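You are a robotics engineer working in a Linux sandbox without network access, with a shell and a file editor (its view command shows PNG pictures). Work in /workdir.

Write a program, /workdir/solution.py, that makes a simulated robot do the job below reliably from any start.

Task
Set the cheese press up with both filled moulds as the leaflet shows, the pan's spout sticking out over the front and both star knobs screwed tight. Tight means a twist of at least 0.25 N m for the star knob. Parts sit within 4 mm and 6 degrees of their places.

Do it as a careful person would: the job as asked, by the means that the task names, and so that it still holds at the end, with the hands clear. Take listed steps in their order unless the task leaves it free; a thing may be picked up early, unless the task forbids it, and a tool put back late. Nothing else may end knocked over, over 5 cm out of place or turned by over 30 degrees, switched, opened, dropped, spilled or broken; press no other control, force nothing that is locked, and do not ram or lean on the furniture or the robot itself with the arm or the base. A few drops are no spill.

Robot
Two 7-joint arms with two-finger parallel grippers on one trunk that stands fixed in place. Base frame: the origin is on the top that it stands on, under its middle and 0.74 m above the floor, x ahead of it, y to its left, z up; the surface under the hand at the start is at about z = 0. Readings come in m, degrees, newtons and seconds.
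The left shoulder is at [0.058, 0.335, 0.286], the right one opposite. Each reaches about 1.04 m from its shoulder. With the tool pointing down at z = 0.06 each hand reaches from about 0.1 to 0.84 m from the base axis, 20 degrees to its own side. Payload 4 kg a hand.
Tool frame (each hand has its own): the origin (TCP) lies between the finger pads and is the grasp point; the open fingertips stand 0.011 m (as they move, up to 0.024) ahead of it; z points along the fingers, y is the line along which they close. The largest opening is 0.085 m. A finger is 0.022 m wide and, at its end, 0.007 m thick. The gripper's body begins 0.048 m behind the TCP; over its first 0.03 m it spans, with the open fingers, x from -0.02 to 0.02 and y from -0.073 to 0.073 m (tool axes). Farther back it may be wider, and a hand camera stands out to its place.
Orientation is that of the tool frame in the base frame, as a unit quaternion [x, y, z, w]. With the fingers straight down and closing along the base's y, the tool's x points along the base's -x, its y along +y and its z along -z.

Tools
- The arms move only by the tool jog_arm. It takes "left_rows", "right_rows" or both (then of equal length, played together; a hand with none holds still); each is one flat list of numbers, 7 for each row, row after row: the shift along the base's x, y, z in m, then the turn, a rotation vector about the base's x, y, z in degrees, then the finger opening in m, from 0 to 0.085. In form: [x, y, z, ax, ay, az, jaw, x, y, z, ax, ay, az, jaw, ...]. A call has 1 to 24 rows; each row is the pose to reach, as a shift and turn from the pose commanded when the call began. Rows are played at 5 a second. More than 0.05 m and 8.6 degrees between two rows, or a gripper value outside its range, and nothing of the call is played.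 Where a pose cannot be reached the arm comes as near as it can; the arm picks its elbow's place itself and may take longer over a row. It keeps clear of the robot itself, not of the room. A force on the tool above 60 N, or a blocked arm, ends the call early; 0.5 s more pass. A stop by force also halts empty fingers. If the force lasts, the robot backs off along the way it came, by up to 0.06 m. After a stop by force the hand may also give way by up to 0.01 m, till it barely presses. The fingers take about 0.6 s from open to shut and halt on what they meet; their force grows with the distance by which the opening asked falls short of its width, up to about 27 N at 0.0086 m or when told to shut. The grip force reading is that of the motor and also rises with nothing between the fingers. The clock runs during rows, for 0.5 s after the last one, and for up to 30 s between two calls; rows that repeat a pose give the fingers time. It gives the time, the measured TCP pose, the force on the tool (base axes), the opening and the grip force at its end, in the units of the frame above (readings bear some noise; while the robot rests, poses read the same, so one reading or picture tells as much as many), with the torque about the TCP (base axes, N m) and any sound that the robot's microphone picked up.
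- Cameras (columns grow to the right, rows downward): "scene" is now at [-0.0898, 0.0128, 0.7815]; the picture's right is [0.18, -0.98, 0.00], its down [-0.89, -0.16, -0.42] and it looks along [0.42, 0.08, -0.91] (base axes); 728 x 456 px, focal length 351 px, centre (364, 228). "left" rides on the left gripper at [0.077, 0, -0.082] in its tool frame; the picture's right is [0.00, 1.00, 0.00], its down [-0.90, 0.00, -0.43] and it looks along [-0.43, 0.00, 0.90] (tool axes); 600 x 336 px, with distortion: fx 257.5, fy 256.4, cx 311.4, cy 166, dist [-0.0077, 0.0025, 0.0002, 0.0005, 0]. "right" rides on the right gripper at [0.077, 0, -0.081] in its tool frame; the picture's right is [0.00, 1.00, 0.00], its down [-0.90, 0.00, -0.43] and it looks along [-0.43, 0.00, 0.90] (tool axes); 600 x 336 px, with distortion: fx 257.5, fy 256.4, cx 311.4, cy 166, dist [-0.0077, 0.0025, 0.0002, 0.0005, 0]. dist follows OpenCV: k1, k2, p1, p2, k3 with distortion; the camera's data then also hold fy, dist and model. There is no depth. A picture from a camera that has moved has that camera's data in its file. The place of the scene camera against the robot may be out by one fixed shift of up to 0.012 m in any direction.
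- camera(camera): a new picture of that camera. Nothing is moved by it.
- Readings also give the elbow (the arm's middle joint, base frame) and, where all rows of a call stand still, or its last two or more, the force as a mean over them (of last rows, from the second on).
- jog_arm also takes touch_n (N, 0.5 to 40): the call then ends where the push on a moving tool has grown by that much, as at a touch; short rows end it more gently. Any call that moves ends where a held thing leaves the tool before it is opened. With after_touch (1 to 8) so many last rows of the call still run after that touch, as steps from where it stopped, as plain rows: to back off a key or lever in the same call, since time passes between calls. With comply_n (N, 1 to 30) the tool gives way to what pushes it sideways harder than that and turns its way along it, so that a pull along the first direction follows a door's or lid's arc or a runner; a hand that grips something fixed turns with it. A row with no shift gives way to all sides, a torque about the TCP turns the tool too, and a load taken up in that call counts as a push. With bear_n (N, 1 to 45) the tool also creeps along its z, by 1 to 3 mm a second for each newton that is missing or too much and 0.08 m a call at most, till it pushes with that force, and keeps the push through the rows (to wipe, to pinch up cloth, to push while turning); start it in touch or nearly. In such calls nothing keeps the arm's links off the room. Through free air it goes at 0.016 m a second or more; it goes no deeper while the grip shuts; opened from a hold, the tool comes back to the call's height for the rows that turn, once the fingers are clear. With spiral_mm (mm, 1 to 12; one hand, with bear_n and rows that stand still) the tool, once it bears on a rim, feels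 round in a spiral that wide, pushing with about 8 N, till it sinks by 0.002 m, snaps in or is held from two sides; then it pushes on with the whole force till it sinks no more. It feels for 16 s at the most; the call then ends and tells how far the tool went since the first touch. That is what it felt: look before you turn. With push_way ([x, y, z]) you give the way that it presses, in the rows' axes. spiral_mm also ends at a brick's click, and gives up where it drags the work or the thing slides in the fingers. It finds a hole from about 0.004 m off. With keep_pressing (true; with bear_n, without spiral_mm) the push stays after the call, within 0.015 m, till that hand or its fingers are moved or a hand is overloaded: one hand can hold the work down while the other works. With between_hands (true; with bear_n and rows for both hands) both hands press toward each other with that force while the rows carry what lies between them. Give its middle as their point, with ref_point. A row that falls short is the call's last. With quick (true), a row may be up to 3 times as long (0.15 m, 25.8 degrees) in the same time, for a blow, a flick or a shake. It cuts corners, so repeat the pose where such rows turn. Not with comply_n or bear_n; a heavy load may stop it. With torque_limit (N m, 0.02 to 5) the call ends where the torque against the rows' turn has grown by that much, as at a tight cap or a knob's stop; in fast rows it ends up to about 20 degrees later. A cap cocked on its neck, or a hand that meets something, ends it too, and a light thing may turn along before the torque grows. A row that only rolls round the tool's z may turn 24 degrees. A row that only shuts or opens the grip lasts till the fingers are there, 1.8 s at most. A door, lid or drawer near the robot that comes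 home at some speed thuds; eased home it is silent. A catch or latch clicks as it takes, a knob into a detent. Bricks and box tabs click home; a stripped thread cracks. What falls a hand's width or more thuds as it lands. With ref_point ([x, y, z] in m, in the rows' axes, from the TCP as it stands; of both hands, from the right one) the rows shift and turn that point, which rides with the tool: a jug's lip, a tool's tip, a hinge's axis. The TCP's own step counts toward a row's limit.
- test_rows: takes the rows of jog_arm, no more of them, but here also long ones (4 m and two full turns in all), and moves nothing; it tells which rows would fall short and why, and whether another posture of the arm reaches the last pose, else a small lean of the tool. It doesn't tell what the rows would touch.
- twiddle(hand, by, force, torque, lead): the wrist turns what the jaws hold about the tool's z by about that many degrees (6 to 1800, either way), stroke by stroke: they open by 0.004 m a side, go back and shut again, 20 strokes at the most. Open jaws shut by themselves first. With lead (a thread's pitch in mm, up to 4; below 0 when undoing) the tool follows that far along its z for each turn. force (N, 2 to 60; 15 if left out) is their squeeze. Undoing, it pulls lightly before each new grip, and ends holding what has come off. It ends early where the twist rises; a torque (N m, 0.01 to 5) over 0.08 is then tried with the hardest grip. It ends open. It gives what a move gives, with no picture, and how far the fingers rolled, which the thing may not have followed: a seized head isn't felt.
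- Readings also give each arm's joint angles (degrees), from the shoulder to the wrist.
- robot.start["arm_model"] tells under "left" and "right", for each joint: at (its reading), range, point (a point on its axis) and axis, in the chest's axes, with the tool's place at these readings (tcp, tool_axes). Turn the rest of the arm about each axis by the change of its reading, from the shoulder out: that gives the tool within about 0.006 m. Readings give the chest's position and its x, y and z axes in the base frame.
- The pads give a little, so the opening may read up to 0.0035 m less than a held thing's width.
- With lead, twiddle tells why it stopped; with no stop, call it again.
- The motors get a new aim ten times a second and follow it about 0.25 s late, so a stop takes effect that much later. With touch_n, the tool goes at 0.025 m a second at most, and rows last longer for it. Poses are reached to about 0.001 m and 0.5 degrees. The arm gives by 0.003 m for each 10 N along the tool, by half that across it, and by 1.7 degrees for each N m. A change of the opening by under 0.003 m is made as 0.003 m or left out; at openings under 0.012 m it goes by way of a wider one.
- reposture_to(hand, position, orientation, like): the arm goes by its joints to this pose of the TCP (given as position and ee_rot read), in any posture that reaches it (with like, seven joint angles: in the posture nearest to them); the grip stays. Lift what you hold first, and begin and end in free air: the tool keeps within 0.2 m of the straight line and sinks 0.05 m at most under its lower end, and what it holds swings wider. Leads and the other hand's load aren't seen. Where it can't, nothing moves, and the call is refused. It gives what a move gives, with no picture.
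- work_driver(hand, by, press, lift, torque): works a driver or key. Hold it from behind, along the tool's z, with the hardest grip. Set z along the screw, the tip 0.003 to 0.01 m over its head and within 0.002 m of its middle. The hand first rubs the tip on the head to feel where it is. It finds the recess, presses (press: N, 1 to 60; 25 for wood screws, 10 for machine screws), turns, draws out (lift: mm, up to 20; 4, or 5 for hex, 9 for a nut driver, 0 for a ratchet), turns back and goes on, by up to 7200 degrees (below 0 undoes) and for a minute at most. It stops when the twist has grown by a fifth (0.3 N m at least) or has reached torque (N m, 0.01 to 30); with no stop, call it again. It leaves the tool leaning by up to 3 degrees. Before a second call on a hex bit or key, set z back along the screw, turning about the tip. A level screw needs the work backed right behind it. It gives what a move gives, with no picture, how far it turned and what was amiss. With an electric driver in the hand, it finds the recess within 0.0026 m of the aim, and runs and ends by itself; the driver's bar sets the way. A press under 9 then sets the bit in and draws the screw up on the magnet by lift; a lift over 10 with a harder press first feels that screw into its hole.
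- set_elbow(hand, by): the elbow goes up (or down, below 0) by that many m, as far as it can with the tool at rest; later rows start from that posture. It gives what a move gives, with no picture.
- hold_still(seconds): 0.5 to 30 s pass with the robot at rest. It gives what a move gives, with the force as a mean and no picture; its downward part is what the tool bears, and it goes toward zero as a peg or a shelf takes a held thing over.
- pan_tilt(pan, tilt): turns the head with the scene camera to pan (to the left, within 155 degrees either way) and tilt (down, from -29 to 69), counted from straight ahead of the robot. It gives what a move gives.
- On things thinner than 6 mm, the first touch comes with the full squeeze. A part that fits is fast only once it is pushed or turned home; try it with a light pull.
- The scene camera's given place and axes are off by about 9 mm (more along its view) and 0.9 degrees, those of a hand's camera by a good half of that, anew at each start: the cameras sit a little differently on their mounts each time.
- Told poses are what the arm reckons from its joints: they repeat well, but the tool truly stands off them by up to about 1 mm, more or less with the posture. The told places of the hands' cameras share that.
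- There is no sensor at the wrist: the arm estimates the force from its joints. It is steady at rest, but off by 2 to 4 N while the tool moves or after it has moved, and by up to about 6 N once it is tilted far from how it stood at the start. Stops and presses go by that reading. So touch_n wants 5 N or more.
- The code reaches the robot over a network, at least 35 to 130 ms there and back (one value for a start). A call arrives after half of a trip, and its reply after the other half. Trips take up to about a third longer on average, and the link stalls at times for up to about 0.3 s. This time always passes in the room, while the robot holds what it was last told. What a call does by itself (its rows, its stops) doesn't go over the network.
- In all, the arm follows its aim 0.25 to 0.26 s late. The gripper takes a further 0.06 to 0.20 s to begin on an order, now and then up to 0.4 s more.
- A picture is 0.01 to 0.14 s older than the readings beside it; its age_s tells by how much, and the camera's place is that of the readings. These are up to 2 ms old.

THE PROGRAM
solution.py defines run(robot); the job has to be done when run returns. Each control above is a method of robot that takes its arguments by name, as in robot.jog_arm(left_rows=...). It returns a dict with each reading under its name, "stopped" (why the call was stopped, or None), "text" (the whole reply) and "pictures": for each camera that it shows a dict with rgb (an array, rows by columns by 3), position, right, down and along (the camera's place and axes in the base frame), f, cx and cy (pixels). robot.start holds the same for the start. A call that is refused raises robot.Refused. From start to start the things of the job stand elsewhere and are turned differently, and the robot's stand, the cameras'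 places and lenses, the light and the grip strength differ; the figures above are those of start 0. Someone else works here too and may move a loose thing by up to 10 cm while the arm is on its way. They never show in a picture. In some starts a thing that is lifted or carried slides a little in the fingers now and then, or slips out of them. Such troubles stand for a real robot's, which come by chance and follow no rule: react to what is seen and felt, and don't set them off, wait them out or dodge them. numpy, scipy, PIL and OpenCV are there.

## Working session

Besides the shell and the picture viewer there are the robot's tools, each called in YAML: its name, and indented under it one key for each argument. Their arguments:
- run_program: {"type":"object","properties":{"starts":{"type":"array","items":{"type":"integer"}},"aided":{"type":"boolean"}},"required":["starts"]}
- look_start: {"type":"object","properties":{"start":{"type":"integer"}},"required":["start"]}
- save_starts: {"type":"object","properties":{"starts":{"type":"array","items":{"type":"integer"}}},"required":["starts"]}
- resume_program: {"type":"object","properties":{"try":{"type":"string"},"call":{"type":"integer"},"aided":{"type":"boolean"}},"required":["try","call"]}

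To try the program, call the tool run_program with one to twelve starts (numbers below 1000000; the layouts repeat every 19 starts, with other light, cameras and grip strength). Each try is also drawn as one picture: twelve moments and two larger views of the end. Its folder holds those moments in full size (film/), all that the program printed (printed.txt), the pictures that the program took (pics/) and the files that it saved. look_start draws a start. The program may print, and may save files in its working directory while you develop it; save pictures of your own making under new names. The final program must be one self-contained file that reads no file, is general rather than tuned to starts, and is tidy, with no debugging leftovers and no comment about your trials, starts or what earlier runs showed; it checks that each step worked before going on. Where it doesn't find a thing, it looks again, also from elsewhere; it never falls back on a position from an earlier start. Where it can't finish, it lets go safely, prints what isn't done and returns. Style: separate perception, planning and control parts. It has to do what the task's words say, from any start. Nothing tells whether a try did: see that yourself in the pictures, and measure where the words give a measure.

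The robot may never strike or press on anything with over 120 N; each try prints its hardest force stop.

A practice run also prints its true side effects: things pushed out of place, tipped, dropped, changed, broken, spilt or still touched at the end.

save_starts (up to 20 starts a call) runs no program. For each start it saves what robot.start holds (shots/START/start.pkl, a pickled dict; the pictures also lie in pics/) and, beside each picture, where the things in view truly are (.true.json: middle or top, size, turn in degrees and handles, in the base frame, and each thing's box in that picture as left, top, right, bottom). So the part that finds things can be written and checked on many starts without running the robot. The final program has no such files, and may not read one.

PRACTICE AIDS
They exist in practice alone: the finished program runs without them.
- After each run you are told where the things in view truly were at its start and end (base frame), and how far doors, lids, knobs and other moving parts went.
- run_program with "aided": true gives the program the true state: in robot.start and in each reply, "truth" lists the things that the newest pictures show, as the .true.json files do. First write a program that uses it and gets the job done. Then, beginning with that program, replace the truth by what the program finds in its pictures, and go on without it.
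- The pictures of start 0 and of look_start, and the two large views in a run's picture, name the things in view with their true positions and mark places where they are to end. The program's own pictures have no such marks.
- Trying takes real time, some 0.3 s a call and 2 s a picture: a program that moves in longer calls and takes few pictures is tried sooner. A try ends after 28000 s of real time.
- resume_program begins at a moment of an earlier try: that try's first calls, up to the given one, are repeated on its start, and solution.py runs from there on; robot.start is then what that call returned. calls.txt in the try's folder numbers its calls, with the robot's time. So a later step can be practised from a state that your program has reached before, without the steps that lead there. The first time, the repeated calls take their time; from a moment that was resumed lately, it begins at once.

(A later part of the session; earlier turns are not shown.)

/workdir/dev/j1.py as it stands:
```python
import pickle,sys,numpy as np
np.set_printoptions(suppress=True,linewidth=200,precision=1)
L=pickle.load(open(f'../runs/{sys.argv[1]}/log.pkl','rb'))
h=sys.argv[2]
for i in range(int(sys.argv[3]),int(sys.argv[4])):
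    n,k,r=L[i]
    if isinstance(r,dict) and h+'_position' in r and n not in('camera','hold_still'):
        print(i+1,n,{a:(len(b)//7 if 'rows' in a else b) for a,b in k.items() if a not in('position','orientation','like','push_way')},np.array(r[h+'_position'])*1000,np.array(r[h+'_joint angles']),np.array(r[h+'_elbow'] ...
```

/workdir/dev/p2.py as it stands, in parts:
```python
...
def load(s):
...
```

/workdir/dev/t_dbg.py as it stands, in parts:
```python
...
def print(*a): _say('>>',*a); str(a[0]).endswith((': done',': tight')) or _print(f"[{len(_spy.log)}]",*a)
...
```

```bash
cd /workdir/dev; cat > j2.py <<'EOF'
import pickle,sys,glob,numpy as np
np.set_printoptions(suppress=True,linewidth=200,precision=0)
for f in sorted(sum([glob.glob(f'../runs/{p}*/log.pkl') for p in sys.argv[1:]],[])):
    L=pickle.load(open(f,'rb')); last=None; out=[]
    for i,(n,k,r) in enumerate(L):
        if n=='twiddle' and isinstance(r,dict):
            h=k['hand']; p0=np.array(last[h+'_position'])*1000; p1=np.array(r[h+'_position'])*1000
            out.append((h[0],p0[:2],np.array(last[h+'_joint angles'])[[0,1,2,6]],np.linalg.norm((p1-p0)[:2]),r['fingers rolled'],(r['stopped'] or '')[-10:]))
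        if isinstance(r,dict) and 'left_position' in r: last=r
    print(f.split('/')[2],' | '.join(f"{o[0]}{o[1][1]:.0f} j{o[2][1]:.0f},{o[2][2]:.0f} d{o[3]:.0f} r{o[4]:.0f}" for o in out))
EOF
python j2.py 026 017 018
```

```text
017_start23 
017_start24 r-190 j9,-22 d2 r720 | r-190 j8,-9 d1 r720 | r-190 j8,-5 d3 r490 | r-190 j9,-14 d2 r1 | r90 j31,12 d1 r720 | r90 j31,16 d1 r720 | r90 j31,16 d34 r161 | r91 j53,81 d1 r257 | r91 j43,63 d1 r1
017_start25 l111 j27,-66 d2 r720 | l110 j23,-57 d2 r720 | l110 j23,-56 d1 r461 | l109 j36,-77 d1 r0 | l389 j5,-16 d2 r720 | l390 j4,-5 d2 r720 | l390 j5,-2 d1 r484 | l390 j5,8 d2 r0
017_start26 r-90 j15,-14 d2 r720 | r-90 j15,-5 d2 r720 | r-89 j15,-2 d1 r496 | r-89 j16,-16 d1 r0 | l189 j15,-58 d2 r720 | l190 j22,-70 d1 r720 | l189 j21,-70 d3 r509 | l191 j45,-95 d1 r1
017_start27 
017_start28 l60 j38,-82 d2 r720 | l60 j25,-61 d2 r720 | l60 j22,-54 d1 r471 | l60 j38,-80 d1 r0 | l339 j-4,8 d1 r720 | l340 j-3,7 d2 r720 | l339 j-3,6 d2 r502 | l339 j-3,3 d1 r0
017_start29 r-291 j4,-12 d1 r720 | r-291 j4,-3 d1 r720 | r-291 j4,-1 d2 r484 | r-290 j4,-7 d2 r30 | r-291 j4,-5 d1 r1 | r-291 j4,-5 d1 r0 | r-11 j21,4 d1 r720 | r-11 j24,35 d2 r720 | r-11 j25,38 d3 r502 | r-10 j24,31 d2 r1
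017_start31 r9 j24,-9 d2 r720 | r10 j26,36 d2 r720 | r10 j26,35 d1 r457 | r9 j35,65 d1 r1 | l289 j8,-55 d2 r720 | l290 j16,-74 d2 r720 | l289 j17,-75 d2 r481 | l289 j37,-94 d2 r0
018_start30 r-90 j17,-26 d3 r720 | r-90 j15,-8 d2 r720 | r-90 j15,-3 d1 r468 | r-91 j17,-23 d3 r19
018_start32 
018_start33 l110 j25,-63 d2 r720 | l110 j23,-57 d1 r720 | l110 j24,-57 d1 r472 | l109 j35,-77 d1 r30 | l110 j41,-83 d1 r1 | l111 j41,-83 d2 r1 | l390 j6,-39 d2 r720 | l390 j16,-73 d2 r720 | l390 j19,-78 d1 r481 | l390 j38,-96 d1 r0
018_start34 
018_start35 r110 j33,-4 d2 r720 | r109 j33,11 d1 r720 | r110 j33,11 d2 r483 | r110 j34,1 d2 r1 | l389 j4,2 d1 r720 | l390 j4,1 d1 r720 | l389 j4,0 d3 r475 | l389 j5,8 d2 r1
018_start36 
018_start37 r-90 j16,-21 d1 r720 | r-90 j15,-6 d1 r720 | r-90 j15,-1 d0 r461 | r-89 j34,82 d0 r0
018_start46 
026_start100 r-190 j8,-19 d2 r720 | r-190 j8,-9 d3 r600 | r90 j31,7 d1 r720 | r90 j31,16 d3 r600 | r-190 j8,15 d2 r618 | r-191 j15,73 d3 r1 | l90 j18,-30 d1 r603 | l90 j23,-50 d2 r1
026_start101 l109 j34,-77 d2 r720 | l110 j24,-59 d2 r600 | l390 j4,-9 d2 r720 | l390 j4,-4 d2 r600 | l110 j14,-11 d2 r603 | l109 j22,-51 d1 r1 | l390 j7,-38 d1 r571 | l390 j44,-98 d2 r1
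026_start102 r-90 j15,-15 d2 r720 | r-90 j15,-5 d2 r600 | l190 j11,-42 d1 r720 | l190 j18,-64 d2 r600 | r-90 j19,-36 d1 r610 | r-90 j17,-20 d1 r0 | l190 j12,-44 d2 r610 | l190 j16,-59 d1 r1
026_start103 r-290 j5,-34 d1 r720 | r-289 j4,-11 d2 r600 | r-9 j21,-3 d2 r720 | r-10 j23,34 d2 r600 | r-290 j4,44 d1 r582 | r-289 j46,112 d1 r1 | r-10 j33,65 d2 r590 | r-10 j27,49 d2 r1
026_start104 l60 j-20,-127 d1 r720 | l60 j-22,-120 d2 r590 | l339 j-9,-67 d35 r50 | l340 j-8,-66 d0 r720 | l340 j-3,-17 d0 r600 | l60 j17,-32 d2 r603 | l60 j23,-56 d2 r1 | l339 j-3,-52 d1 r651 | l340 j-3,-13 d2 r0
026_start105 r-291 j4,-27 d1 r720 | r-291 j4,-8 d2 r600 | r-10 j23,-20 d1 r720 | r-11 j29,58 d1 r600 | r-291 j4,54 d1 r582 | r-290 j46,112 d1 r0 | r-10 j47,87 d2 r640 | r-10 j28,50 d2 r0
026_start106 r-90 j15,-14 d2 r720 | r-90 j15,-5 d1 r600 | l190 j15,-58 d2 r720 | l190 j19,-65 d2 r600 | r-90 j19,-36 d1 r609 | r-90 j17,-21 d2 r0 | l190 j12,-42 d2 r600 | l190 j16,-56 d2 r1
026_start107 r9 j24,-13 d2 r720 | r10 j26,39 d2 r600 | l290 j6,-38 d1 r720 | l289 j17,-77 d2 r600 | l10 j29,-43 d2 r603 | l10 j29,-44 d1 r1 | l290 j6,-31 d1 r618 | l291 j21,-81 d1 r1
026_start108 r-190 j8,-17 d1 r720 | r-190 j8,-8 d2 r600 | r90 j31,9 d1 r720 | r90 j31,16 d2 r600 | r-190 j8,15 d2 r618 | r-190 j15,71 d2 r1 | l90 j18,-29 d2 r603 | l90 j23,-50 d2 r1
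026_start109 l110 j24,-60 d1 r720 | l110 j24,-58 d2 r600 | l390 j5,-20 d2 r720 | l390 j5,-6 d2 r600 | l110 j14,-10 d2 r603 | l110 j21,-52 d2 r1 | l390 j7,-37 d2 r577 | l390 j43,-98 d2 r1
```

```bash
cd /workdir; sed -n 260,444p src/e_planning.py
```

```text
    """A cost for tool poses whose camera has one of the solids between itself and the points."""
    return lambda tool: 4.5 * hidden(points, carry(tool, EYE_IN_TOOL), solids).mean()


def clear_of(part, grasp):
    """How far over a grasp the fingertips are just above the part."""
    tips = carry(part.pose @ grasp.pose, lattice([-11, 11], [-grasp.opening / 2, grasp.opening / 2], [25]))
    return part.skin(10)[:, 2].max() - tips[..., 2].min()


def transfers(part, choice, goal, spins, relief, mishaps, screwing=False):
    """The best way, if any, to take a part by one of a choice of grasps to a goal that may be turned by the spins.

    Grasps like those that went wrong, at the tool poses `mishaps`, come last.
    """
    goals = np.array([nudged(goal, turn=UP * spin) for spin in spins])
    drafts = []
    for hand, grasp in itertools.product(HANDS, choice):
        take, puts = part.pose @ grasp.pose, goals @ grasp.pose
        taking = grasp.cost + max(strain(hand, take), strain(hand, raised(take, 110)))
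        taking += sum(apart(take, other) < 15 and abs(take[:3, 1] @ other[:3, 1]) > 0.8 for other in mishaps)
        putting = strain(hand, puts) + np.abs(roll_of(hand, puts) - roll_of(hand, take)) / 400
        if screwing:
            putting += ((roll_of(hand, puts) - 85) / 40) ** 2
        drafts += [(taking + cost, hand, grasp, index) for index, cost in enumerate(putting) if taking + cost < 14]

    @functools.cache
    def crowded(opening, *tool):
        return crowding(clearance(relief, np.reshape(tool, (4, 4)), opening))

    best = None
    for cost, hand, grasp, index in sorted(drafts, key=lambda draft: draft[0]):
        if best and cost > best.cost:
            break
        for pose in (part.pose, goals[index]):
            if cost < np.inf:
                cost += crowded(grasp.opening, *(pose @ grasp.pose).round(2).ravel())
        if cost < (best.cost if best else np.inf):
            best = Transfer(part, hand, grasp, goals[index], cost)
    return [best] if best else []


def resting_places(part, relief):
    """Poses just over the free table, within easy reach, where a part can be put down to be taken anew."""
    spots = lattice(np.arange(200, 621, 20), np.arange(-500, 501, 20)).reshape(-1, 2)
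    room = relief.under(spots[:, None] + np.vstack([ring(part.kind.size + 25, 24), ring(part.kind.size / 2, 12)]), 16)
    spots = spots[room.max(1) == 0]
    poses = []
    for spot in sorted(spots, key=lambda spot: length(spot - part.at[:2]) + abs(spot[0] - 420) + abs(spot[1]) / 3):
        if len(poses) < 5 and all(length(spot - pose[:2, 3]) > 70 for pose in poses):
            poses.append(frame((*spot, 10)))
    return poses


def stagings(part, relief, mishaps):
    """Ways to bring a part to a free spot. A toppled one is set up if that can be done, else moved as it lies."""
    tilt, ways = tilt_of(part.pose), []
    if tilt < 40:
        ways.append((list(grasps(part.kind)), np.eye(4)))
    if tilt > 30 and part.kind in WAISTS:
        turn = np.clip(tilt - WAISTS[part.kind].steady, 0, 110)
        righted = nudged(part.pose, turn=turn * unit(np.cross(part.pose[:3, 2], UP)))
        ways.append((list(cross_grasps(part, [0], turn * np.linspace(0.05, 0.95, 7))), righted))
        ways.append((list(cross_grasps(part, range(-60, 91, 30), LEANS)), part.pose))
    spots = resting_places(part, relief)[:3]
    for choice, pose in ways:
        attitude = nudged(pose, -pose[:3, 3])
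        attitude = raised(attitude, -Thing(part.kind, attitude).skin(8)[:, 2].min())
        if found := [way for spot in spots for way in transfers(part, choice, spot @ attitude, ANY_SPIN, relief, mishaps)]:
            return found
    return []


@dataclass
class Drag:
    """The shut fingers of a hand bear on a part at the pose `start`, and draw it along by `shift`."""

    hand: str
    start: np.ndarray
    shift: np.ndarray


def drag_shifts(part, solids, relief):
    """Shifts, with their costs, that draw a part on edge over, or bring a flat one to where it can be pinched."""
    body, level = part.skin(5, grown=-1.5) + 2 * UP, part.skin(5)[:, 2].min()
    on_edge = tilt_of(part.pose) > 40
    pinches = list(grasps(part.kind))[::4]
    across = 50 * unit(part.pose[:3, 2] * [1, 1, 0])
    for shift in (across, -across) if on_edge else at_height(np.vstack([ring(by, 16) for by in (20, 40, 60)]), 0):
        if within(body + shift * np.linspace(0.2, 1, 8)[:, None, None], solids).any():
            continue
        ground = relief.under(part.at[:2] + shift[:2] + ring(6, 6))
        rest = frame((*(part.at + shift)[:2], ground.max()))
        if on_edge:
            yield shift, 0.0
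        elif np.ptp(ground) < 1 and ground.max() < level + 3:
            if room := max(clearance(relief, rest @ pinch.pose, pinch.opening) for pinch in pinches):
                yield shift, crowding(room) + length(shift) / 100 + max(level - ground.max(), 0) / 8


def plan_drag(part, solids):
    """How to draw a part that cannot be pinched out from between solids; None if there is no way."""
    relief, fingers = Relief(solids), hand_skin(0)
    solids = [solid for solid in [TABLE, *solids] if apart(solid.pose, part.pose) < length(solid.half) + 400]
    padded = [solid.grown(2) for solid in solids]
    top = part.skin(3)
    top = top[top[:, 2] > top[:, 2].max() - 1.5]
    drafts = []
    for shift, cost in drag_shifts(part, solids, relief):
        spot = top.mean(0) + unit(shift) * np.ptp(top @ unit(shift)) / 4
        for hand, side, yaw, lean in itertools.product(HANDS, (0, 60, -60), range(0, 360, 90), (0, 20, 35, 50)):
            start = frame(yaw=bearing(shift) + side) @ frame(yaw=yaw, tilt=(0, lean, 0)) @ DOWN
            tips = carry(start, fingers)
            start[:3, 3] = spot - tips[tips[:, 2] < tips[:, 2].min() + 0.5].mean(0)
            awkward = max(strain(hand, start), strain(hand, backed(start, 110)))
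            if awkward < 3:
                drafts.append((cost + awkward + (lean / 35) ** 2 + abs(side) / 100, Drag(hand, start, shift)))
    for _, drag in sorted(drafts, key=lambda draft: draft[0]):
        ends = drag.start, nudged(drag.start, drag.shift)
        path = [nudged(drag.start, drag.shift * share) for share in np.linspace(0, 1, 7)]
        path += [backed(end, by) for end in ends for by in range(10, 111, 10)]
        if all(clearance(relief, backed(end, 110), 0) > 4 for end in ends):
            if not any(within(carry(tool, fingers), padded).any() for tool in path):
                return drag
    return None


def screwing_pose(knob):
    """The hand that is best placed to screw a knob on its rod, and its pose round that knob."""

    def cost(hand, tool):
        return strain(hand, tool) + with_roll(hand, 0)(tool) + apart(tool, parking(hand)) / 500

    tools = [frame(knob.at + UP * KNOB_DEPTH, yaw) @ DOWN for yaw in ANY_SPIN]
    return min(itertools.product(HANDS, tools), key=lambda choice: cost(*choice))


# ---- The places of the parts ---------------------------------------------------------


@dataclass(eq=False)
class Seat:
    """A part's place: `x` along the press and `z` over the table. Its way in begins at the height `mouth`."""

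    kind: Kind
    x: float
    z: float
    mouth: float
    within: "Seat | None" = None
    part: "Thing | None" = None
    done: bool = False
    tight: bool = False

    def nominal(self, press):
        return press.pose @ frame((self.x, 0, self.z))

    def pose(self, press):
        """The pose to aim at; a part that goes into another one is aimed halfway to that part's true place."""
        if not self.within:
            return self.nominal(press)
        holder = self.within.nominal(press)
        error = inverse(holder) @ self.within.part.pose
        turn = 0 if self.within.kind.round else wrapped(2 * yaw_of(error)) / 2
        return holder @ frame((*error[:2, 3] / 2, 0), turn / 2) @ inverse(holder) @ self.nominal(press)

    def holds(self, part, press):
        """Whether a part sits in this place; a knob may be anywhere on its thread."""
        error = inverse(self.nominal(press)) @ part.pose
        askew = min(abs(wrapped(yaw_of(error) - spin)) for spin in self.kind.spins) * (len(self.kind.spins) < 3)
        highest = 2.5 + (self.kind is KNOB) * (self.mouth - self.z - 2.5)
        play = 3.4 if self.kind is FOLLOWER else 2.7
        return length(error[:2, 3]) < play and -2.5 < error[2, 3] < highest and max(tilt_of(error), askew) < 3.5


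def leaflet_steps():
    """The seats in the order of the leaflet."""
    pan = Seat(PAN, 0, 30, 36)
    grid = Seat(GRID, 0, 34, 52, pan)
    moulds = [Seat(MOULD, -s * MOULD_X, 40, 46, grid) for s in SIDES]
    followers = [Seat(FOLLOWER, mould.x, 78, 102, mould) for mould in moulds]
    washers = [Seat(WASHER, s * POST_X, 141, POST_TOP) for s in SIDES]
    knobs = [Seat(KNOB, s * POST_X, 147, POST_TOP) for s in SIDES]
    return [pan, grid, *moulds, *followers, Seat(BEAM, 0, 119, POST_TOP), *washers, *knobs]
```

```bash
cd /workdir/dev; python - <<'EOF'
import pickle,numpy as np
L=pickle.load(open('/workdir/runs/017_start24/log.pkl','rb'))
last=None
for i,(n,k,r) in enumerate(L):
    if n=='twiddle':
        h=k['hand']; p0=np.array(last[h+'_position'])*1000; p1=np.array(r[h+'_position'])*1000
        if np.linalg.norm(p1-p0)>10:
            print(i,k); print([l for l in last['text'].split('\n') if l.startswith((h,'time'))]); print([l for l in r['text'].split('\n') if not l.startswith(('left','chest'))])
    if isinstance(r,dict) and 'left_position' in r: last=r
L=pickle.load(open('/workdir/runs/026_start104/log.pkl','rb'))
print([l for l in L[592][2]['text'].split('\n') if l.startswith(('left','time'))])
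EOF
grep -n "twiddle\|>>" ../runs/017_start24/trace.txt | tail -14 | cut -c1-250; ls ../runs/026_start104/film; sed -n 590,597p ../runs/026_start104/calls.txt | cut -c1-200
```

```text
543 {'hand': 'right', 'by': 720, 'lead': 1.5, 'torque': 0.46, 'force': 25}
['time_s: 993.9', 'right_position: [0.3153, 0.0897, 0.1798]', 'right_ee_rot: [0.958, -0.286, -0.002, -0.002]', 'right_ft_force: [-0.6, -0.4, -0.2]', 'right_moment: [-0.02, -0.18, 0.05]', 'right_gripper_width: 0.0679', 'right_grip_force: 0.1', 'right_joint angles: [68.4, 31.4, 15.7, 89.2, -9.6, 60.5, -83.4]', 'right_elbow: [0.1458, -0.1269, 0.6441]', "right joints allow a turn about the tool's z of: [130.0, -320.0]"]
['time_s: 1046.9', 'right_position: [0.2815, 0.0903, 0.1687]', 'right_ee_rot: [0.994, 0.107, -0.007, 0.001]', 'right_ft_force: [-3.1, -0.8, 0.6]', 'right_mean force: [-3.73, -0.64, 0.47]', 'right_moment: [0.09, -0.49, 0.03]', 'right_gripper_width: 0.0', 'right_grip_force: 22.4', 'right_joint angles: [104.0, 53.7, 82.3, 94.0, -53.9, 82.3, -3.0]', 'right_elbow: [-0.012, 0.0052, 0.5299]', 'head pan, tilt: [-0.2, 58.2]', 'fingers rolled: 161.0', 'strokes: 7', 'stopped: the grip shut on nothing']
['time_s: 847.2', 'left_position: [0.2647, 0.3392, 0.1856]', 'left_ee_rot: [-0.66, 0.751, 0.002, 0.004]', 'left_ft_force: [2.5, 1.8, 0.1]', 'left_moment: [-0.18, 0.38, 0.06]', 'left_gripper_width: 0.0608', 'left_grip_force: 0.1', 'left_joint angles: [-79.2, -9.0, -66.8, 134.6, -10.3, 49.1, 116.9]', 'left_elbow: [0.038, 0.262, 0.701]', "left joints allow a turn about the tool's z of: [70.0, -320.0]"]
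110:[472]   * twiddle ['fingers rolled: 720.0', 'strokes: 5'] [ 316.5 -188.6  185. ] [-0.8, 0.7, -0.8]
112:[475]   * twiddle ['fingers rolled: 720.0', 'strokes: 5'] [ 316.6 -188.7  180.8] [-0.5, 0.6, 0.4]
114:[480]   * twiddle ['fingers rolled: 490.0', 'strokes: 5', 'stopped: the twist at the wrist rose to the torque asked for'] [ 314.3 -188.2  177.6] [-1.6, 0.5, -1.0]
115:[484]   * twiddle ['fingers rolled: 1.0', 'strokes: 2', 'stopped: the twist at the wrist rose to the torque asked for'] [ 315.7 -187.4  178. ] [-1.4, 1.2, -2.0]
116:[489] >> star knob: done
128:[534]   * twiddle ['fingers rolled: 720.0', 'strokes: 6'] [315.   91.7 185.3] [-0.8, 0.5, 0.2]
130:[539]   * twiddle ['fingers rolled: 720.0', 'strokes: 6'] [315.1  91.4 181.5] [-1.8, -0.4, 0.2]
132:[544]   * twiddle ['fingers rolled: 161.0', 'strokes: 7', 'stopped: the grip shut on nothing'] [281.5  90.3 168.7] [-3.1, -0.8, 0.6]
133:[544] >> star knob: screwing was stopped: the grip shut on nothing
135:[545] >> star knob: the right arm was stopped: stopped in row 2 (right hand): the held thing left the tool; the commanded pose is now the measured one
137:[554]   * twiddle ['fingers rolled: 257.0', 'strokes: 4', 'stopped: the twist at the wrist rose to the torque asked for'] [315.   91.7 175. ] [-1.3, 1.9, -2.1]
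138:[558]   * twiddle ['fingers rolled: 1.0', 'strokes: 2', 'stopped: the twist at the wrist rose to the torque asked for'] [316.8  91.  178.5] [0.0, 0.4, -0.6]
139:[563] >> star knob: done
140:[566] >> The press is set up.
00_0s.png
01_40s.png
02_139s.png
03_208s.png
04_267s.png
05_365s.png
06_470s.png
07_539s.png
08_595s.png
09_795s.png
10_1078s.png
11_1172s.png
590 845.8 s jog_arm
591 846.5 s jog_arm
592 847.2 s jog_arm
593 867.6 s twiddle
594 868.4 s jog_arm
595 868.5 s test_rows
596 870.5 s jog_arm
597 871.8 s jog_arm
```

```bash
cd /workdir/runs; for s in 102 106; do echo "== $s"; grep -B8 -A9 "cheese mould slipped" 026_start$s/trace.txt | cut -c1-260; done; echo; grep -B9 -A12 "does not sit in the fingers" 026_start105/trace.txt | cut -c1-260
```

```text
== 102
[172]  confirm draining grid True (315.5,49.8,34.0) y-89.6 t0.0 ['0.81/62', '0.87/138', '0.83/39'] 
[172] >> draining grid: done
[172] plan cheese mould (209.1,-203.8,0.0) y0.0 t0.0 left lean 0 to (315.1,105.8,40.0) y30.2 t0.0 open 22 cost 0.39 t 245.8
[179]  confirm cheese mould True (209.5,-203.0,0.0) y0.0 t0.0 ['0.93/117'] 
[184]  confirm cheese mould True (209.6,-203.0,0.0) y0.0 t0.0 ['0.83/102'] 
[190]  lower left -0.3 [-0.1 -0.2] [ 2.3 -0.8  0.5]
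[191]  take 4.3 [ 53.4  51.2 -31.1  80.7  29.3  55.8 -16.6]
[193]   * jog_arm ['stopped in row 11 (left hand): the held thing left the tool; the commanded pose is now the measured one'] [186.7 -28.9 100.6] [0.7, -0.1, -0.5]
[194] >> cheese mould: the cheese mould slipped out of the left hand
[215]  find cheese mould (164.9,-80.8,0.0) y0.0 t0.0
[215] plan cheese mould (164.9,-80.8,0.0) y0.0 t0.0 right lean 0 to (315.1,105.8,40.0) y0.2 t0.0 open 22 cost 0.1 t 301.0
[222]  confirm cheese mould True (165.2,-80.2,0.0) y0.0 t0.0 ['0.92/121'] 
[227]  confirm cheese mould True (165.2,-80.2,0.0) y0.0 t0.0 ['0.91/102'] 
[233]  lower left -0.4 [-0.2  0.3] [-0.9  1.2  2.3]
[234]  take 4.1 [ -94.9  -28.3 -140.5  133.2  -37.9   29.5   74.9]
[240]  held True (315.6,106.1,61.5) y0.1 t0.2 ['0.85/74', '0.87/107']  slack [-0.1 -0.5  0.1]
[242]  lower left -0.2 [-0.1 -0. ] [1.1 0.6 0. ]
[253]  confirm cheese mould True (315.5,105.0,40.0) y0.1 t0.0 ['0.91/112', '0.92/83', '0.87/100'] 
== 106
[201]  confirm cheese mould True (315.4,106.7,40.0) y29.5 t0.0 ['0.87/110', '0.92/83', '0.90/104'] 
[201] >> cheese mould: done
[201] plan cheese mould (186.3,-355.2,0.0) y0.0 t0.0 left lean 12 to (314.9,-6.0,40.0) y30.0 t0.0 open 22 cost 0.94 t 255.0
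[209]  confirm cheese mould True (186.5,-354.1,0.0) y0.0 t0.0 ['0.90/108'] 
[214]  confirm cheese mould True (186.4,-354.1,0.0) y0.0 t0.0 ['0.89/101'] 
[220]  lower left 0.1 [ 0.1 -0.4] [2.  0.  1.3]
[221]  take 4.5 [ 55.7  67.3 -52.8  57.8  52.   62.5 -10.5]
[223]   * jog_arm ['stopped in row 24 (left hand): the held thing left the tool; the commanded pose is now the measured one'] [248.1  18.9 149.9] [2.1, 0.3, 0.5]
[224] >> cheese mould: the cheese mould slipped out of the left hand
[242]  find cheese mould (171.7,13.9,0.0) y0.0 t0.0
[242] plan cheese mould (171.7,13.9,0.0) y0.0 t0.0 left lean 0 to (314.9,-6.0,40.0) y15.0 t0.0 open 22 cost 0.12 t 304.4
[249]  confirm cheese mould True (172.6,13.8,0.0) y0.0 t0.0 ['0.92/123'] 
[254]  confirm cheese mould True (172.4,13.9,0.0) y0.0 t0.0 ['0.82/103'] 
[260]  lower left -0.5 [-0.4 -0.4] [ 3.1 -1.5  2.7]
[261]  take 4.5 [ 23.1  43.  -59.1 125.1  55.7  45.1 -59.6]
[267]  held True (314.7,-6.2,62.7) y15.0 t0.1 ['0.75/78', '0.89/102']  slack [0.6 0.2 0.4]
[270]  lower left 0.6 [ 0.3 -1. ] [-0.3  0.8  0. ]
[281]  confirm cheese mould True (315.5,-6.8,40.0) y15.0 t0.0 ['0.86/111', '0.92/83', '0.89/98'] 

[81]  find washer (466.8,-88.4,0.0) y0.0 t0.0
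[81]  find washer (434.0,-259.5,8.0) y0.3 t0.0
[81] plan whey pan (174.1,75.6,0.0) y-97.3 t0.0 left lean 0 to (315.0,-150.4,30.0) y-90.0 t0.0 open 24 cost 0.29 t 107.3
[89]  confirm whey pan True (173.8,73.4,0.0) y-97.3 t0.0 ['0.91/99'] 
[94]  confirm whey pan True (173.8,73.3,0.0) y-97.3 t0.0 ['0.44/71'] 
[100]  lower left -0.5 [-0.   0.1] [ 0.9 -0.4 -0.5]
[101]  take 3.2 [ 32.4  37.5 -34.2 130.7  51.8  26.  -12.3]
[107]  held False (310.8,-152.5,51.8) y-88.4 t0.7 ['0.05/43', '0.06/142']  slack [ 0.3 -0.   0. ]
[115]  held False (310.8,-152.5,51.8) y-88.4 t0.7 ['0.05/43', '0.06/142', '0.06/119']  slack [ 0.3 -0.   0. ]
[115] >> whey pan: it does not sit in the fingers as it should
[117]   * jog_arm ['stopped in row 11 (left hand): the held thing left the tool; the commanded pose is now the measured one'] [426.  -48.  201.4] [0.0, 2.2, 0.2]
[137]  find whey pan (306.6,-119.5,34.0) y-48.1 t0.0
[137] plan whey pan (306.6,-119.5,34.0) y-48.1 t0.0 left lean 0 to (315.0,-150.4,30.0) y-90.0 t0.0 open 24 cost 0.29 t 229.2
[146]  confirm whey pan True (304.4,-116.7,34.0) y-47.9 t0.0 ['0.73/100'] 
[151]  confirm whey pan True (304.1,-116.4,34.0) y-47.9 t0.0 ['0.75/73'] 
[157]  lower left 0.2 [-0.5  0. ] [-1.1  1.4  0.8]
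[158]  take 2.8 [ 31.6  49.2 -40.2  93.   38.2  52.4 -38.2]
[164]  held True (315.0,-153.6,53.3) y-90.2 t0.6 ['0.78/26', '0.94/142']  slack [ 0.4 -0.   0. ]
[172]  held True (314.7,-153.7,53.1) y-89.6 t0.2 ['0.77/26', '0.91/142', '0.82/120']  slack [ 0.4 -0.   0. ]
[176]  lower left -0.0 [-0.2  0.3] [ 1.2 -1.1 -1.1]
[187]  confirm whey pan True (316.2,-149.8,30.0) y-90.3 t0.0 ['0.88/93', '0.87/76', '0.93/117'] 
[187] >> whey pan: done
```

```bash
cd /workdir/dev; python j1.py 026_start105 left 96 122 | cut -c1-200; python - <<'EOF'
import pickle
L=pickle.load(open('/workdir/runs/026_start105/log.pkl','rb'))
print([ (i,k['camera']) for i,(n,k,r) in enumerate(L[:140]) if n=='camera' and i>85])
for i in (101,102,116): print(i,L[i][0],[l for l in L[i][2]['text'].split('\n') if not l.startswith(('right','chest','head'))])
EOF
sed -n 1,60p rp.py
```

```text
97 jog_arm {'left_rows': 1} [228.1  66.6  53. ] [ 27.7  35.3 -39.8 129.7  46.6  29.9  -7.4] [275.9 225.  632.1] 23.4 152.9
98 jog_arm {'left_rows': 1} [227.8  66.5  52.8] [ 28.8  35.1 -39.2 129.8  47.3  30.   -8.1] [271.9 220.9 632. ] 23.4 153.7
99 jog_arm {'left_rows': 1} [227.9  66.5  52.9] [ 28.8  35.1 -39.2 129.8  47.3  30.   -8.1] [272.1 221.1 633. ] 23.4 154.5
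100 jog_arm {'left_rows': 5, 'touch_n': 7.0} [227.8  66.5  30.9] [ 32.7  37.6 -33.9 130.7  52.2  25.8 -12.4] [277.1 198.  621.1] 23.4 156.1
101 jog_arm {'left_rows': 1} [227.9  66.6  32. ] [ 32.4  37.5 -34.2 130.7  51.8  26.  -12.3] [276.8 199.8 622. ] 3.2 157.1
103 jog_arm {'left_rows': 21} [ 365.7 -151.2   82.5] [ 37.4  55.1 -40.7  74.7  36.   63.9   6.7] [336.1 127.1 530.1] 11.9 164.3
109 jog_arm {'right_rows': 24} [ 365.9 -151.2   82.7] [ 37.5  55.1 -40.6  74.7  36.1  63.8   6.6] [336.1 127.1 530.1] 11.9 174.8
110 jog_arm {'right_rows': 17} [ 366.  -151.2   82.7] [ 37.5  55.1 -40.6  74.7  36.1  63.9   6.6] [336.1 127.1 530.1] 11.9 178.8
114 jog_arm {'right_rows': 24} [ 366.2 -151.6   82.4] [ 37.5  55.1 -40.6  74.6  36.1  63.9   6.6] [336.1 127.1 530.1] 11.9 185.9
115 jog_arm {'right_rows': 17} [ 366.2 -151.6   82.4] [ 37.5  55.1 -40.6  74.6  36.1  63.9   6.7] [336.1 127.1 530.1] 11.9 189.9
117 jog_arm {'left_rows': 24} [426.  -48.  201.4] [ 21.6  42.6 -46.2  76.9  30.5  73.6  21.3] [323.9 232.9 599. ] 0.0 199.1
118 jog_arm {'left_rows': 1} [426.2 -47.9 201.2] [ 21.7  42.6 -46.1  76.9  30.6  73.7  21.2] [323.9 232.9 599. ] 14.0 200.3
120 jog_arm {'left_rows': 18} [290.4 609.3 300.3] [-54.1   8.4  -3.9  98.7   0.4  72.8  -0.1] [ 91.2 383.1 702. ] 14.0 205.8
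[(88, 'left'), (93, 'left'), (95, 'scene'), (104, 'left'), (106, 'scene'), (111, 'right'), (121, 'scene'), (126, 'right'), (130, 'right'), (134, 'right'), (136, 'scene')]
101 test_rows ['every row is in reach']
102 jog_arm ['time_s: 164.3', 'left_position: [0.3657, -0.1512, 0.0825]', 'left_ee_rot: [0.716, -0.698, -0.007, 0.002]', 'left_ft_force: [-7.6, -0.3, -1.8]', 'left_moment: [-0.16, -0.33, 1.08]', 'left_gripper_width: 0.0119', 'left_grip_force: 35.6', 'left_joint angles: [37.4, 55.1, -40.7, 74.7, 36.0, 63.9, 6.7]', 'left_elbow: [0.3361, 0.1271, 0.5301]', "left joints allow a turn about the tool's z of: [180.0, -240.0]"]
116 jog_arm ['time_s: 199.1', 'left_position: [0.426, -0.048, 0.2014]', 'left_ee_rot: [0.707, -0.707, -0.004, -0.001]', 'left_ft_force: [0.0, 2.2, 0.2]', 'left_moment: [-0.28, 0.3, 0.04]', 'left_gripper_width: 0.0', 'left_grip_force: 28.6', 'left_joint angles: [21.6, 42.6, -46.2, 76.9, 30.5, 73.6, 21.3]', 'left_elbow: [0.3239, 0.2329, 0.599]', "left joints allow a turn about the tool's z of: [180.0, -260.0]", 'stopped in row 11 (left hand): the held thing left the tool; the commanded pose is now the measured one']
"""Offline helpers on the log of a run: views by call number, with the calibration redone from the survey."""
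from tools import *
import glob,os
NAMES={'whey pan':PAN,'draining grid':GRID,'filled cheese mould':MOULD,'wooden follower':FOLLOWER,'thick washer':WASHER,'press beam':BEAM,'star knob':KNOB,'leaflet':LEAFLET}
MID={PAN:(0,-14,11),GRID:(0,0,15),MOULD:(0,0,31),FOLLOWER:(0,0,20),WASHER:(0,0,3),BEAM:(0,0,11),KNOB:(0,0,14),LEAFLET:(0,0,133)}
KN={k.name:k for k in (*STOCK,PRESS,BRUSH,LEAFLET)}
class Run:
    def __init__(s,name,calib=True):
        s.dir=sorted(glob.glob(f'/workdir/runs/{name}'))[-1]; s.L=pickle.load(open(s.dir+'/log.pkl','rb'))
        s.cams={c:Camera() for c in ('scene','left','right')}
        s.pics=[i+1 for i,(n,k,r) in enumerate(s.L) if n=='camera']
        s.survey=[s.view(i) for i in s.pics[1:18]]
        if calib:
            f=s.dir+'/calib.pkl'; s.S=Scene()
            if not os.path.exists(f):
                s.S.get_bearings(s.survey[:1]); s.S.calibrate(s.survey); s.S.take_stock(s.survey); s.S.refine(s.survey)
                pickle.dump(([(t.kind.name,t.pose) for t in s.S.things],{c:k.mount for c,k in s.cams.items()}),open(f,'wb'))
            T,M=pickle.load(open(f,'rb')); s.S.things=[Thing(KN[n],p) for n,p in T]; s.S.press=s.S.things[0]
            for c in M: s.cams[c].mount=M[c]
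    def at(s,i): return max(p for p in s.pics if p<=i)
    def rd(s,i): return next(r for n,k,r in s.L[:i][::-1] if isinstance(r,dict) and 'left_position' in r)
    def view(s,i):
        i=s.at(i); n,k,r=s.L[i-1]; c=k['camera']; p=dict(r['pictures'][c]); p['rgb']=cv2.imdecode(p['rgb'],1)
        v=View(s.cams[c],p,rsolids(s.rd(i),c)); v.name=c; v.i=i; v.raw=p['rgb'][:,:,::-1].copy(); return v
    def truth(s,i):
        t=s.L[s.at(i)-1][2].get('truth',[]); return t['things'] if isinstance(t,dict) else t
    def things(s,i):
        "upright things of the truth in that picture"
        out=[]
        for x in s.truth(i):
            k=NAMES.get(x['name'])
            if k and k is not LEAFLET:
                R=frame(yaw=x['yaw']); out.append(Thing(k,frame(np.array(x['centre'])*1000-carry(R,MID[k])+(carry(R,(0,2,0)) if k is KNOB else 0),x['yaw'])))
        return out
if __name__=='__main__':
    R=Run(sys.argv[1],False); cols=int(sys.argv[2]); sc=float(sys.argv[3]); ims=[];lab=[]
    for a in sys.argv[4:]:
        for i in ([p for p in R.pics if int(a.split('-')[0])<=p<=int(a.split('-')[1])] if '-' in a else [int(a)]):
            v=R.view(i); ims.append(v.raw[:336,64:664].copy() if v.name=='scene' else v.raw); lab.append(f'{v.i} {v.name}')
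    mont(ims,'/workdir/v/a.png',cols,sc,lab)
```

```bash
cd /workdir/dev; python rp.py 026_start105 2 1 94 105 107 112 122 127
```

```text
(no output)
```

View /workdir/v/a.png

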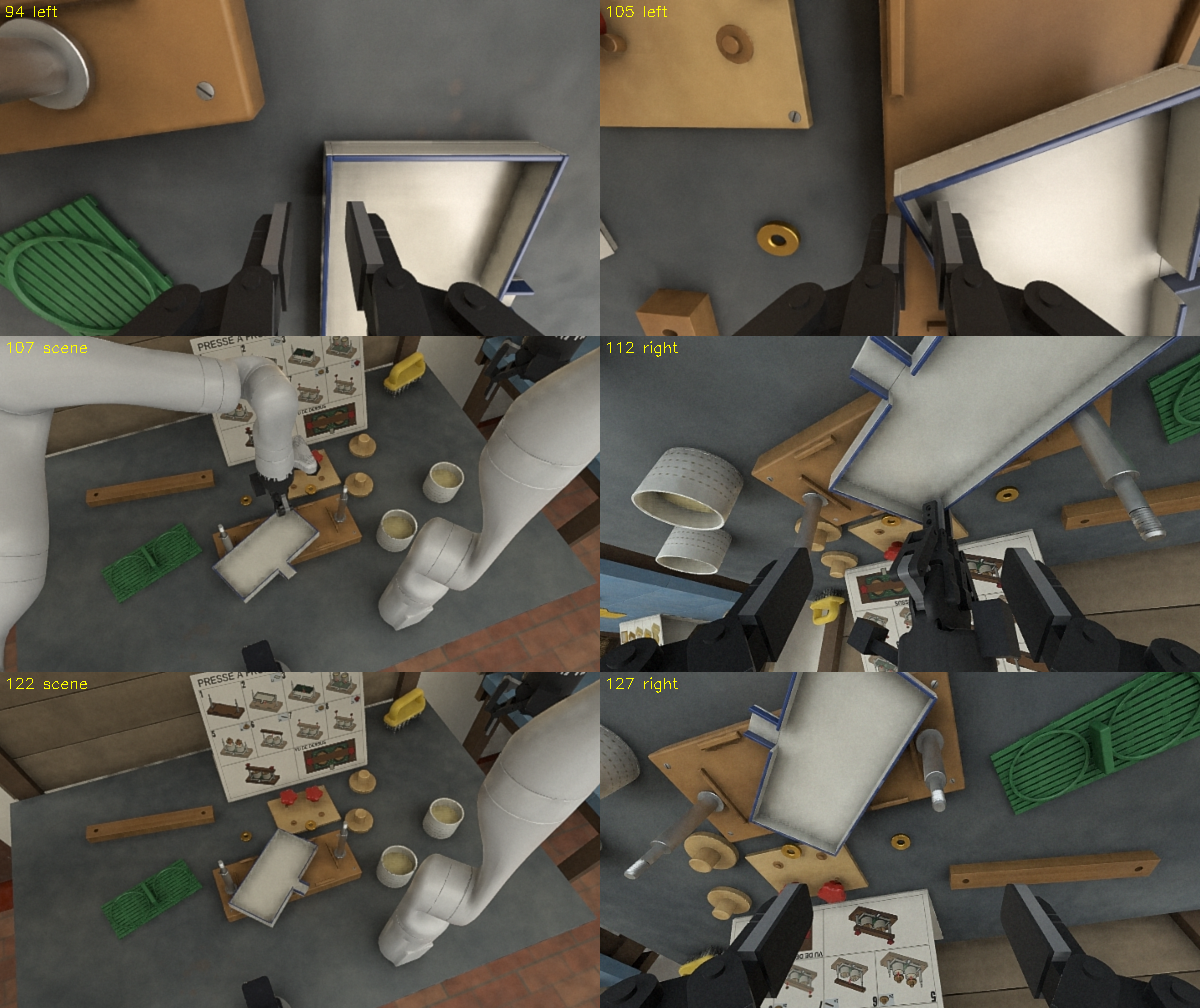

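```bash
cd /workdir; cat src/d_scene.py; grep -n -A22 "^class Match" src/c_perception.py
```

```text
# ---- What is known of the table ------------------------------------------------------

STOCK = {PEG_BOARD: 1, BEAM: 1, PAN: 1, GRID: 1, MOULD: 2, FOLLOWER: 2, KNOB: 2, WASHER: 2}

# Heights on which a part may lie flat: table, peg board, press, pan, grid, curd, follower, beam.
LEVELS = np.array([0, 8, 30, 34, 40, 78, 90, 141.0])

# Tilts at which a part may come to rest after a fall.
TOPPLED_TILTS = {WASHER: (55, 85), KNOB: (55, 172), FOLLOWER: (129,), BEAM: (90,)}


def around(point, radius):
    return tuple((max(low, middle - radius), min(high, middle + radius)) for middle, (low, high) in zip(point, WORK_AREA))


def nearest_views(views, point, count=7):
    showing = [view for view in views if view.project(point)[1]
               and not hidden(point[None], view.pose[:3, 3], view.robot_solids)[0]]
    return sorted(showing, key=lambda view: length(view.pose[:3, 3] - point) / view.focal[0])[:count]


def upright_guesses(kind, pose):
    """First guesses, each with its freedom, for a thing whose pattern was seen at a pose."""
    if kind is MOULD:
        return [(nudged(pose, (*shift, 0)), LEVEL) for shift in [(0, 0), *ring(20, 4)]]
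    if kind is KNOB:
        return [(raised(pose, 4) @ frame(yaw=spin), FREE) for spin in (0, 24, 48)]
    if kind is WASHER:
        leaning = [(nudged(pose, 6 * UP, (*tilt, 0)), FREE) for tilt in ring(25, 4)]
        return [(pose, LEVEL), (raised(pose, 8), FREE), *leaning]
    return [(pose, LEVEL)]


def toppled_guesses(kind, pose):
    """First guesses for a part that has fallen over; a knob then rests on two of its lobes."""
    for tilt, turn in itertools.product(TOPPLED_TILTS.get(kind, ()), [0] if kind is BEAM else range(0, 360, 30)):
        lying = frame(yaw=yaw_of(pose) + turn) @ frame(yaw=-126 * (kind is KNOB), tilt=(tilt, 0, 0))
        lying = frame(pose[:3, 3]) @ lying @ frame(-UP * kind.height / 2)
        yield raised(lying, pose[2, 3] - Thing(kind, lying).skin(8)[:, 2].min()), FREE


def landed(kind, pose, relief):
    """The pose in which a part comes to rest if it sinks from a level pose on to what stands under it."""
    sole = Thing(kind, np.eye(4)).skin(8)
    sole = carry(pose, sole[sole[:, 2] < 0.1])
    plane = np.column_stack([np.ones(len(sole)), sole[:, :2] - pose[:2, 3]])
    slopes = (-0.7, 0.7)
    z, *slope = optimize.linprog([1, 0, 0], -plane, -relief.under(sole), bounds=[(0, None), slopes, slopes]).x
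    return frame((*pose[:2, 3], z), yaw_of(pose), tilt_from(UP, np.array([-slope[0], -slope[1], 1])))


def scattered_guesses(kind, pose, relief):
    """First guesses all round the pose from which a part fell, for when its colour does not give it away."""
    if kind.size < 100:
        step = kind.size * 0.6
        moves = [frame((*shift, 0)) for shift in lattice(*[np.arange(-3, 4) * step] * 2).reshape(-1, 2)]
    else:
        moves = [frame((0, shift, 0), turn) for shift in range(-80, 81, 20) for turn in range(-24, 25, 8)]
    level = frame(pose[:3, 3], yaw_of(pose))
    return [(landed(kind, level @ move, relief), FREE) for move in sorted(moves, key=lambda move: length(move[:3, 3]))]


def face_spout(pan, views):
    """Turns a pan's pose by half a turn if the spout shows on its other side."""
    spout = lattice([-5, 0, 5], [-64, -71, -78], [6]).reshape(-1, 3)
    poses = [pan.pose, pan.pose @ frame(yaw=180)]
    pan.pose = max(poses, key=lambda pose: sum(view.colour_share("white glare", carry(pose, spout)) for view in views))


class Scene:
    """The things on the table, as last seen, and the spots where a closer look did not bear a find out."""

    def __init__(self):
        self.press = None
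        self.things = []
        self.disappointments = []

    def of_kind(self, kind):
        return [thing for thing in self.things if thing.kind is kind]

    @property
    def screens(self):
        """The things whose colours would mislead a search."""
        return self.of_kind(LEAFLET) + self.of_kind(BRUSH)

    def without(self, *things):
        return [thing for thing in self.things if thing not in things]

    def forget(self, thing):
        self.things = self.without(thing)

    def room(self):
        """The wall, which stands right behind the leaflet and the other things."""
        depths = [leaflet.at[0] + 105 for leaflet in self.of_kind(LEAFLET)]
        depths += [thing.skin(40)[:, 0].max() + 14 for thing in self.without(*self.screens)]
        return [box((max(depths), 1000), (-1000, 1000), (0, 1500))] if self.of_kind(LEAFLET) else []

    def get_bearings(self, views):
        """Finds the leaflet and the press roughly; tells whether the press shows."""
        leaflets = [Thing(LEAFLET, pose) for pose in suspects(LEAFLET.pattern, views, count=1)]
        self.things, self.press = leaflets or self.of_kind(LEAFLET), None
        poses = suspects(PRESS.pattern, views, self.things, count=3)
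        if poses:
            press, match = best_fit(PRESS, poses, views[:1], self.things, reaches=COARSE)
            if match.share > 0.35:
                # The press is the same from both sides; its y axis shall point away from the robot.
                self.press = Thing(PRESS, frame(press.at, wrapped(2 * (yaw_of(press.pose) + 90)) / 2 - 90))
                self.things.append(self.press)
        return self.press is not None

    def calibrate(self, views):
        """Finds the press and the errors of the cameras' mounts together; tells whether that worked."""
        distant = [view for view in views if length(view.pose[:3, 3] - self.press.at) > 325]
        fit({self.press: LEVEL}, distant, self.things, COARSE, mounts=True)
        return fit({self.press: LEVEL}, views, self.things, mounts=True, postures=True)[self.press].share > 0.65

    def take_stock(self, views):
        """Finds all things round the press."""
        rough = self.of_kind(LEAFLET)
        self.things = [self.press] + [Thing(BRUSH, pose) for pose in suspects(BRUSH.pattern, views, count=1, least=0.4)]
        if not self.find(LEAFLET, views):
            self.things += rough
        for kind, count in STOCK.items():
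            while len(self.of_kind(kind)) < count and self.find(kind, views):
                pass

    def refine(self, views):
        """Fits the cameras' mounts and all things that stand level together."""
        level = {thing: LEVEL for thing in self.things if thing not in self.screens and tilt_of(thing.pose) < 1}
        fit(level, views, self.things, FINE[2:], mounts=True, postures=True)

    def relief(self):
        return Relief([solid for thing in self.things for solid in thing.solids])

    def suspects(self, kind, views, area, base=0, any_colour=False):
        """Poses where a kind's pattern shows, and where no known thing stands."""
        pattern = replace(kind.pattern, colours=" ".join(COLOURS)) if any_colour else kind.pattern
        relief, twins = self.relief(), self.of_kind(kind)
        poses = [pose for pose in suspects(pattern, views, self.screens, area, base, 40)
                 if base - kind.size < relief.under(pose[:3, 3], 16) and relief.under(pose[:3, 3]) < base + 12
                 and not any(apart(pose, twin.pose) < kind.size and abs(twin.at[2] - base) < 30 for twin in twins)]
        return poses[: 12 if kind is WASHER else 4]

    def find(self, kind, views, area=WORK_AREA):
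        """Looks for one more thing of a kind that stands on the table, and adds it; None if there is none."""
        guesses = [guess for pose in self.suspects(kind, views, area) for guess in upright_guesses(kind, pose)]
        return self.add_best(kind, guesses, views, 0.45 if kind is LEAFLET else 0.5)

    def find_any_way(self, kind, views, area, least, fell_from=None):
        """Like `find`, for a part that may lie on other things or on its side."""
        relief = self.relief()

        def guesses():
            for base, any_colour in ((0, False), (32, False), (60, False), (95, False), (141, False), (0, True)):
                poses = self.suspects(kind, views, area, base, any_colour)
                for pose in poses[: 3 if base else None]:
                    yield from upright_guesses(kind, pose)
                    yield landed(kind, pose, relief), FREE
                for pose in poses[: 1 if base else 3]:
                    yield from toppled_guesses(kind, pose)
            if fell_from is not None:
                yield from scattered_guesses(kind, fell_from, relief)

        return self.add_best(kind, guesses(), views, least)

    def add_best(self, kind, guesses, views, least):
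        """Fits from first guesses, and adds the most credible thing if its merit is over `least`."""
        best = None
        for pose, freedom in guesses:
            near = nearest_views(views, carry(pose, UP * kind.height / 2))
            thing = Thing(kind, pose)
            if not near or fit({thing: freedom}, near[:4], (), COARSE[:4])[thing].share < 0.15:
                continue
            if kind is PAN:
                face_spout(thing, near)
            match = fit({thing: freedom}, near, self.things, FINE)[thing]
            merit = match.found / (match.expected + 10) - self.doubt(thing, near)
            if merit > least and self.is_possible(thing):
                best, least = (thing, near), merit
            if least > 0.76:
                break
        if best:
            self.things.append(best[0])
            self.lay_flat(*best)
        return best and best[0]

    def doubt(self, thing, views):
        """What speaks against a find: its tilt, a wrong colour, and earlier disappointments at that spot."""
        pattern, solids = thing.kind.pattern, [solid for other in self.things for solid in other.solids]
        points = carry(thing.pose, pattern.inside)
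        if thing.kind is WASHER:
            shown = [points[~hidden(points, view.pose[:3, 3], view.robot_solids + solids)] for view in views]
            brassy = sum(len(part) > 3 and view.colour_share("brass", part) > 0.45 for view, part in zip(views, shown))
            discolouring = (0.5, 0.15, 0.0)[min(brassy, 2)]
        else:
            discolouring = 0.2 * all(view.colour_share(pattern.colours, points) < 0.3 for view in views)
        disappointments = sum(length(thing.at - spot) < 12 for spot in self.disappointments)
        return min(tilt_of(thing.pose), 16) / 200 + discolouring + 0.12 * disappointments

    def is_possible(self, thing):
        """A thing must be outside the other things, and a part must rest on something."""
        skin = thing.skin(8)
        if skin[:, 2].min() < -6 or any(thing.overlaps(other) for other in self.things):
            return False
        ground = [TABLE, *ROBOT_STAND, *(solid for other in self.things for solid in other.solids)]
        return thing.kind is LEAFLET or (within(skin - 10 * UP, ground) & ~within(skin + 6 * UP, ground)).any()

    def lay_flat(self, thing, views):
        """A thing that seems to lie about flat on a known height is taken to lie exactly so."""
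        level = LEVELS[np.abs(LEVELS - thing.at[2]).argmin()]
        rise = thing.kind.size * np.sin(np.radians(tilt_of(thing.pose)))
        if abs(level - thing.at[2]) < 3.9 and rise < 3.2 + thing.kind.size / 100 and tilt_of(thing.pose) < 90:
            middle = carry(thing.pose, UP * thing.kind.height * 0.7)
            thing.pose = frame((*middle[:2], level), yaw_of(thing.pose))
            fit({thing: LEVEL}, views, self.things, FINE[1:])

    def confirm(self, thing, views, earlier=()):
        """Fits a thing near where it was, also to earlier views; False if the new views show that it is not there."""
        others, freedom = self.without(thing), LEVEL if tilt_of(thing.pose) < 0.1 else FREE / 6
        if self.match(thing, views, others).expected < 8:
            return True
        seen, _ = best_fit(thing.kind, [thing.pose], [*earlier, *views], others, freedom, COARSE[1:])
        there = self.match(seen, views, others).share > 0.38
        if there:
            thing.pose = seen.pose
        else:
            self.disappointments.append(thing.at)
        return there

    @staticmethod
    def match(thing, views, others):
        return fit({thing: FIXED}, views, others, (2,))[thing]

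    def review(self, views, things):
        """Follows those of the things that have been moved."""
        for thing in things:
            if thing.kind in STOCK and thing.kind is not WASHER:
                match = fit({thing: FIXED}, views, self.things, (3,))[thing]
                if match.expected > 25 and match.share < 0.3:
                    self.forget(thing)
                    found = self.find(thing.kind, views, around(thing.at, 130))
                    if found:
                        thing.pose = found.pose
                        self.forget(found)
                    self.things.append(thing)

    def anchor(self, view, fixed):
        """Corrects a view by things that are known; gives the move from the told to the corrected frame."""
        before = view.pose
        fit({thing: FIXED for thing in fixed}, [view], self.things, FINE[1:], postures=True)
        return view.pose @ inverse(before)

    def fit_held(self, part, views, tool, grip):
        """Fits a part that was taken by a grip, and may have slid since; tells whether it was made out."""
        others, axes = self.without(part), tool[:3, :3]
        part.pose = tool @ grip
        seen, match = best_fit(part.kind, [part.pose], views, others, HELD_FAST, FINE, axes)
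        slides = [((0, 0, 0), 0)]
        if match.share < 0.7:
            slides += [((x, 0, z), turn) for x in (-6, 0, 6) for z in (0, 6) for turn in (-8, 0, 8)]
        pinch = tool @ frame((0, 0, 15))
        guesses = [pinch @ frame(shift, tilt=(0, turn, 0)) @ inverse(pinch) @ part.pose for shift, turn in slides]
        slid, better = best_fit(part.kind, guesses, views, others, HELD_LOOSELY, COARSE, axes)
        if better.share > match.share + 0.05 + length(tilt_from(slid.pose[:3, 2], seen.pose[:3, 2])) / (3 * part.kind.size):
            seen, match = slid, better
        if match.share > 0.4:
            part.pose = seen.pose
        return match.share > 0.4
170:class Match:
171-    """How much of a thing's edges should have shown, and how much of it did."""
172-
173-    expected: float = 0.0
174-    found: float = 0.0
175-
176-    @property
177-    def share(self):
178-        return self.found / (self.expected + 6.0)
179-
180-    @property
181-    def good(self):
182-        return self.share > 0.5
183-
184-
185-def fit(freedom, views, scenery=(), reaches=FINE, axes=np.eye(3), mounts=False, postures=False):
186-    """Adjusts poses till the models' edges lie on those in the views; gives a Match for each thing.
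187-
188-    `freedom` tells for each thing how far it may go along `axes`. With `mounts` the cameras' mounts are
189-    adjusted too, with `postures` the small error of each single view. `scenery` may hide edges.
190-    """
191-    spreads = {thing: spread * [1, 1, 1, 1, 1, not thing.kind.round] for thing, spread in freedom.items()}
192-    spreads.update({view.camera: MOUNT_ERROR for view in views if mounts})
```

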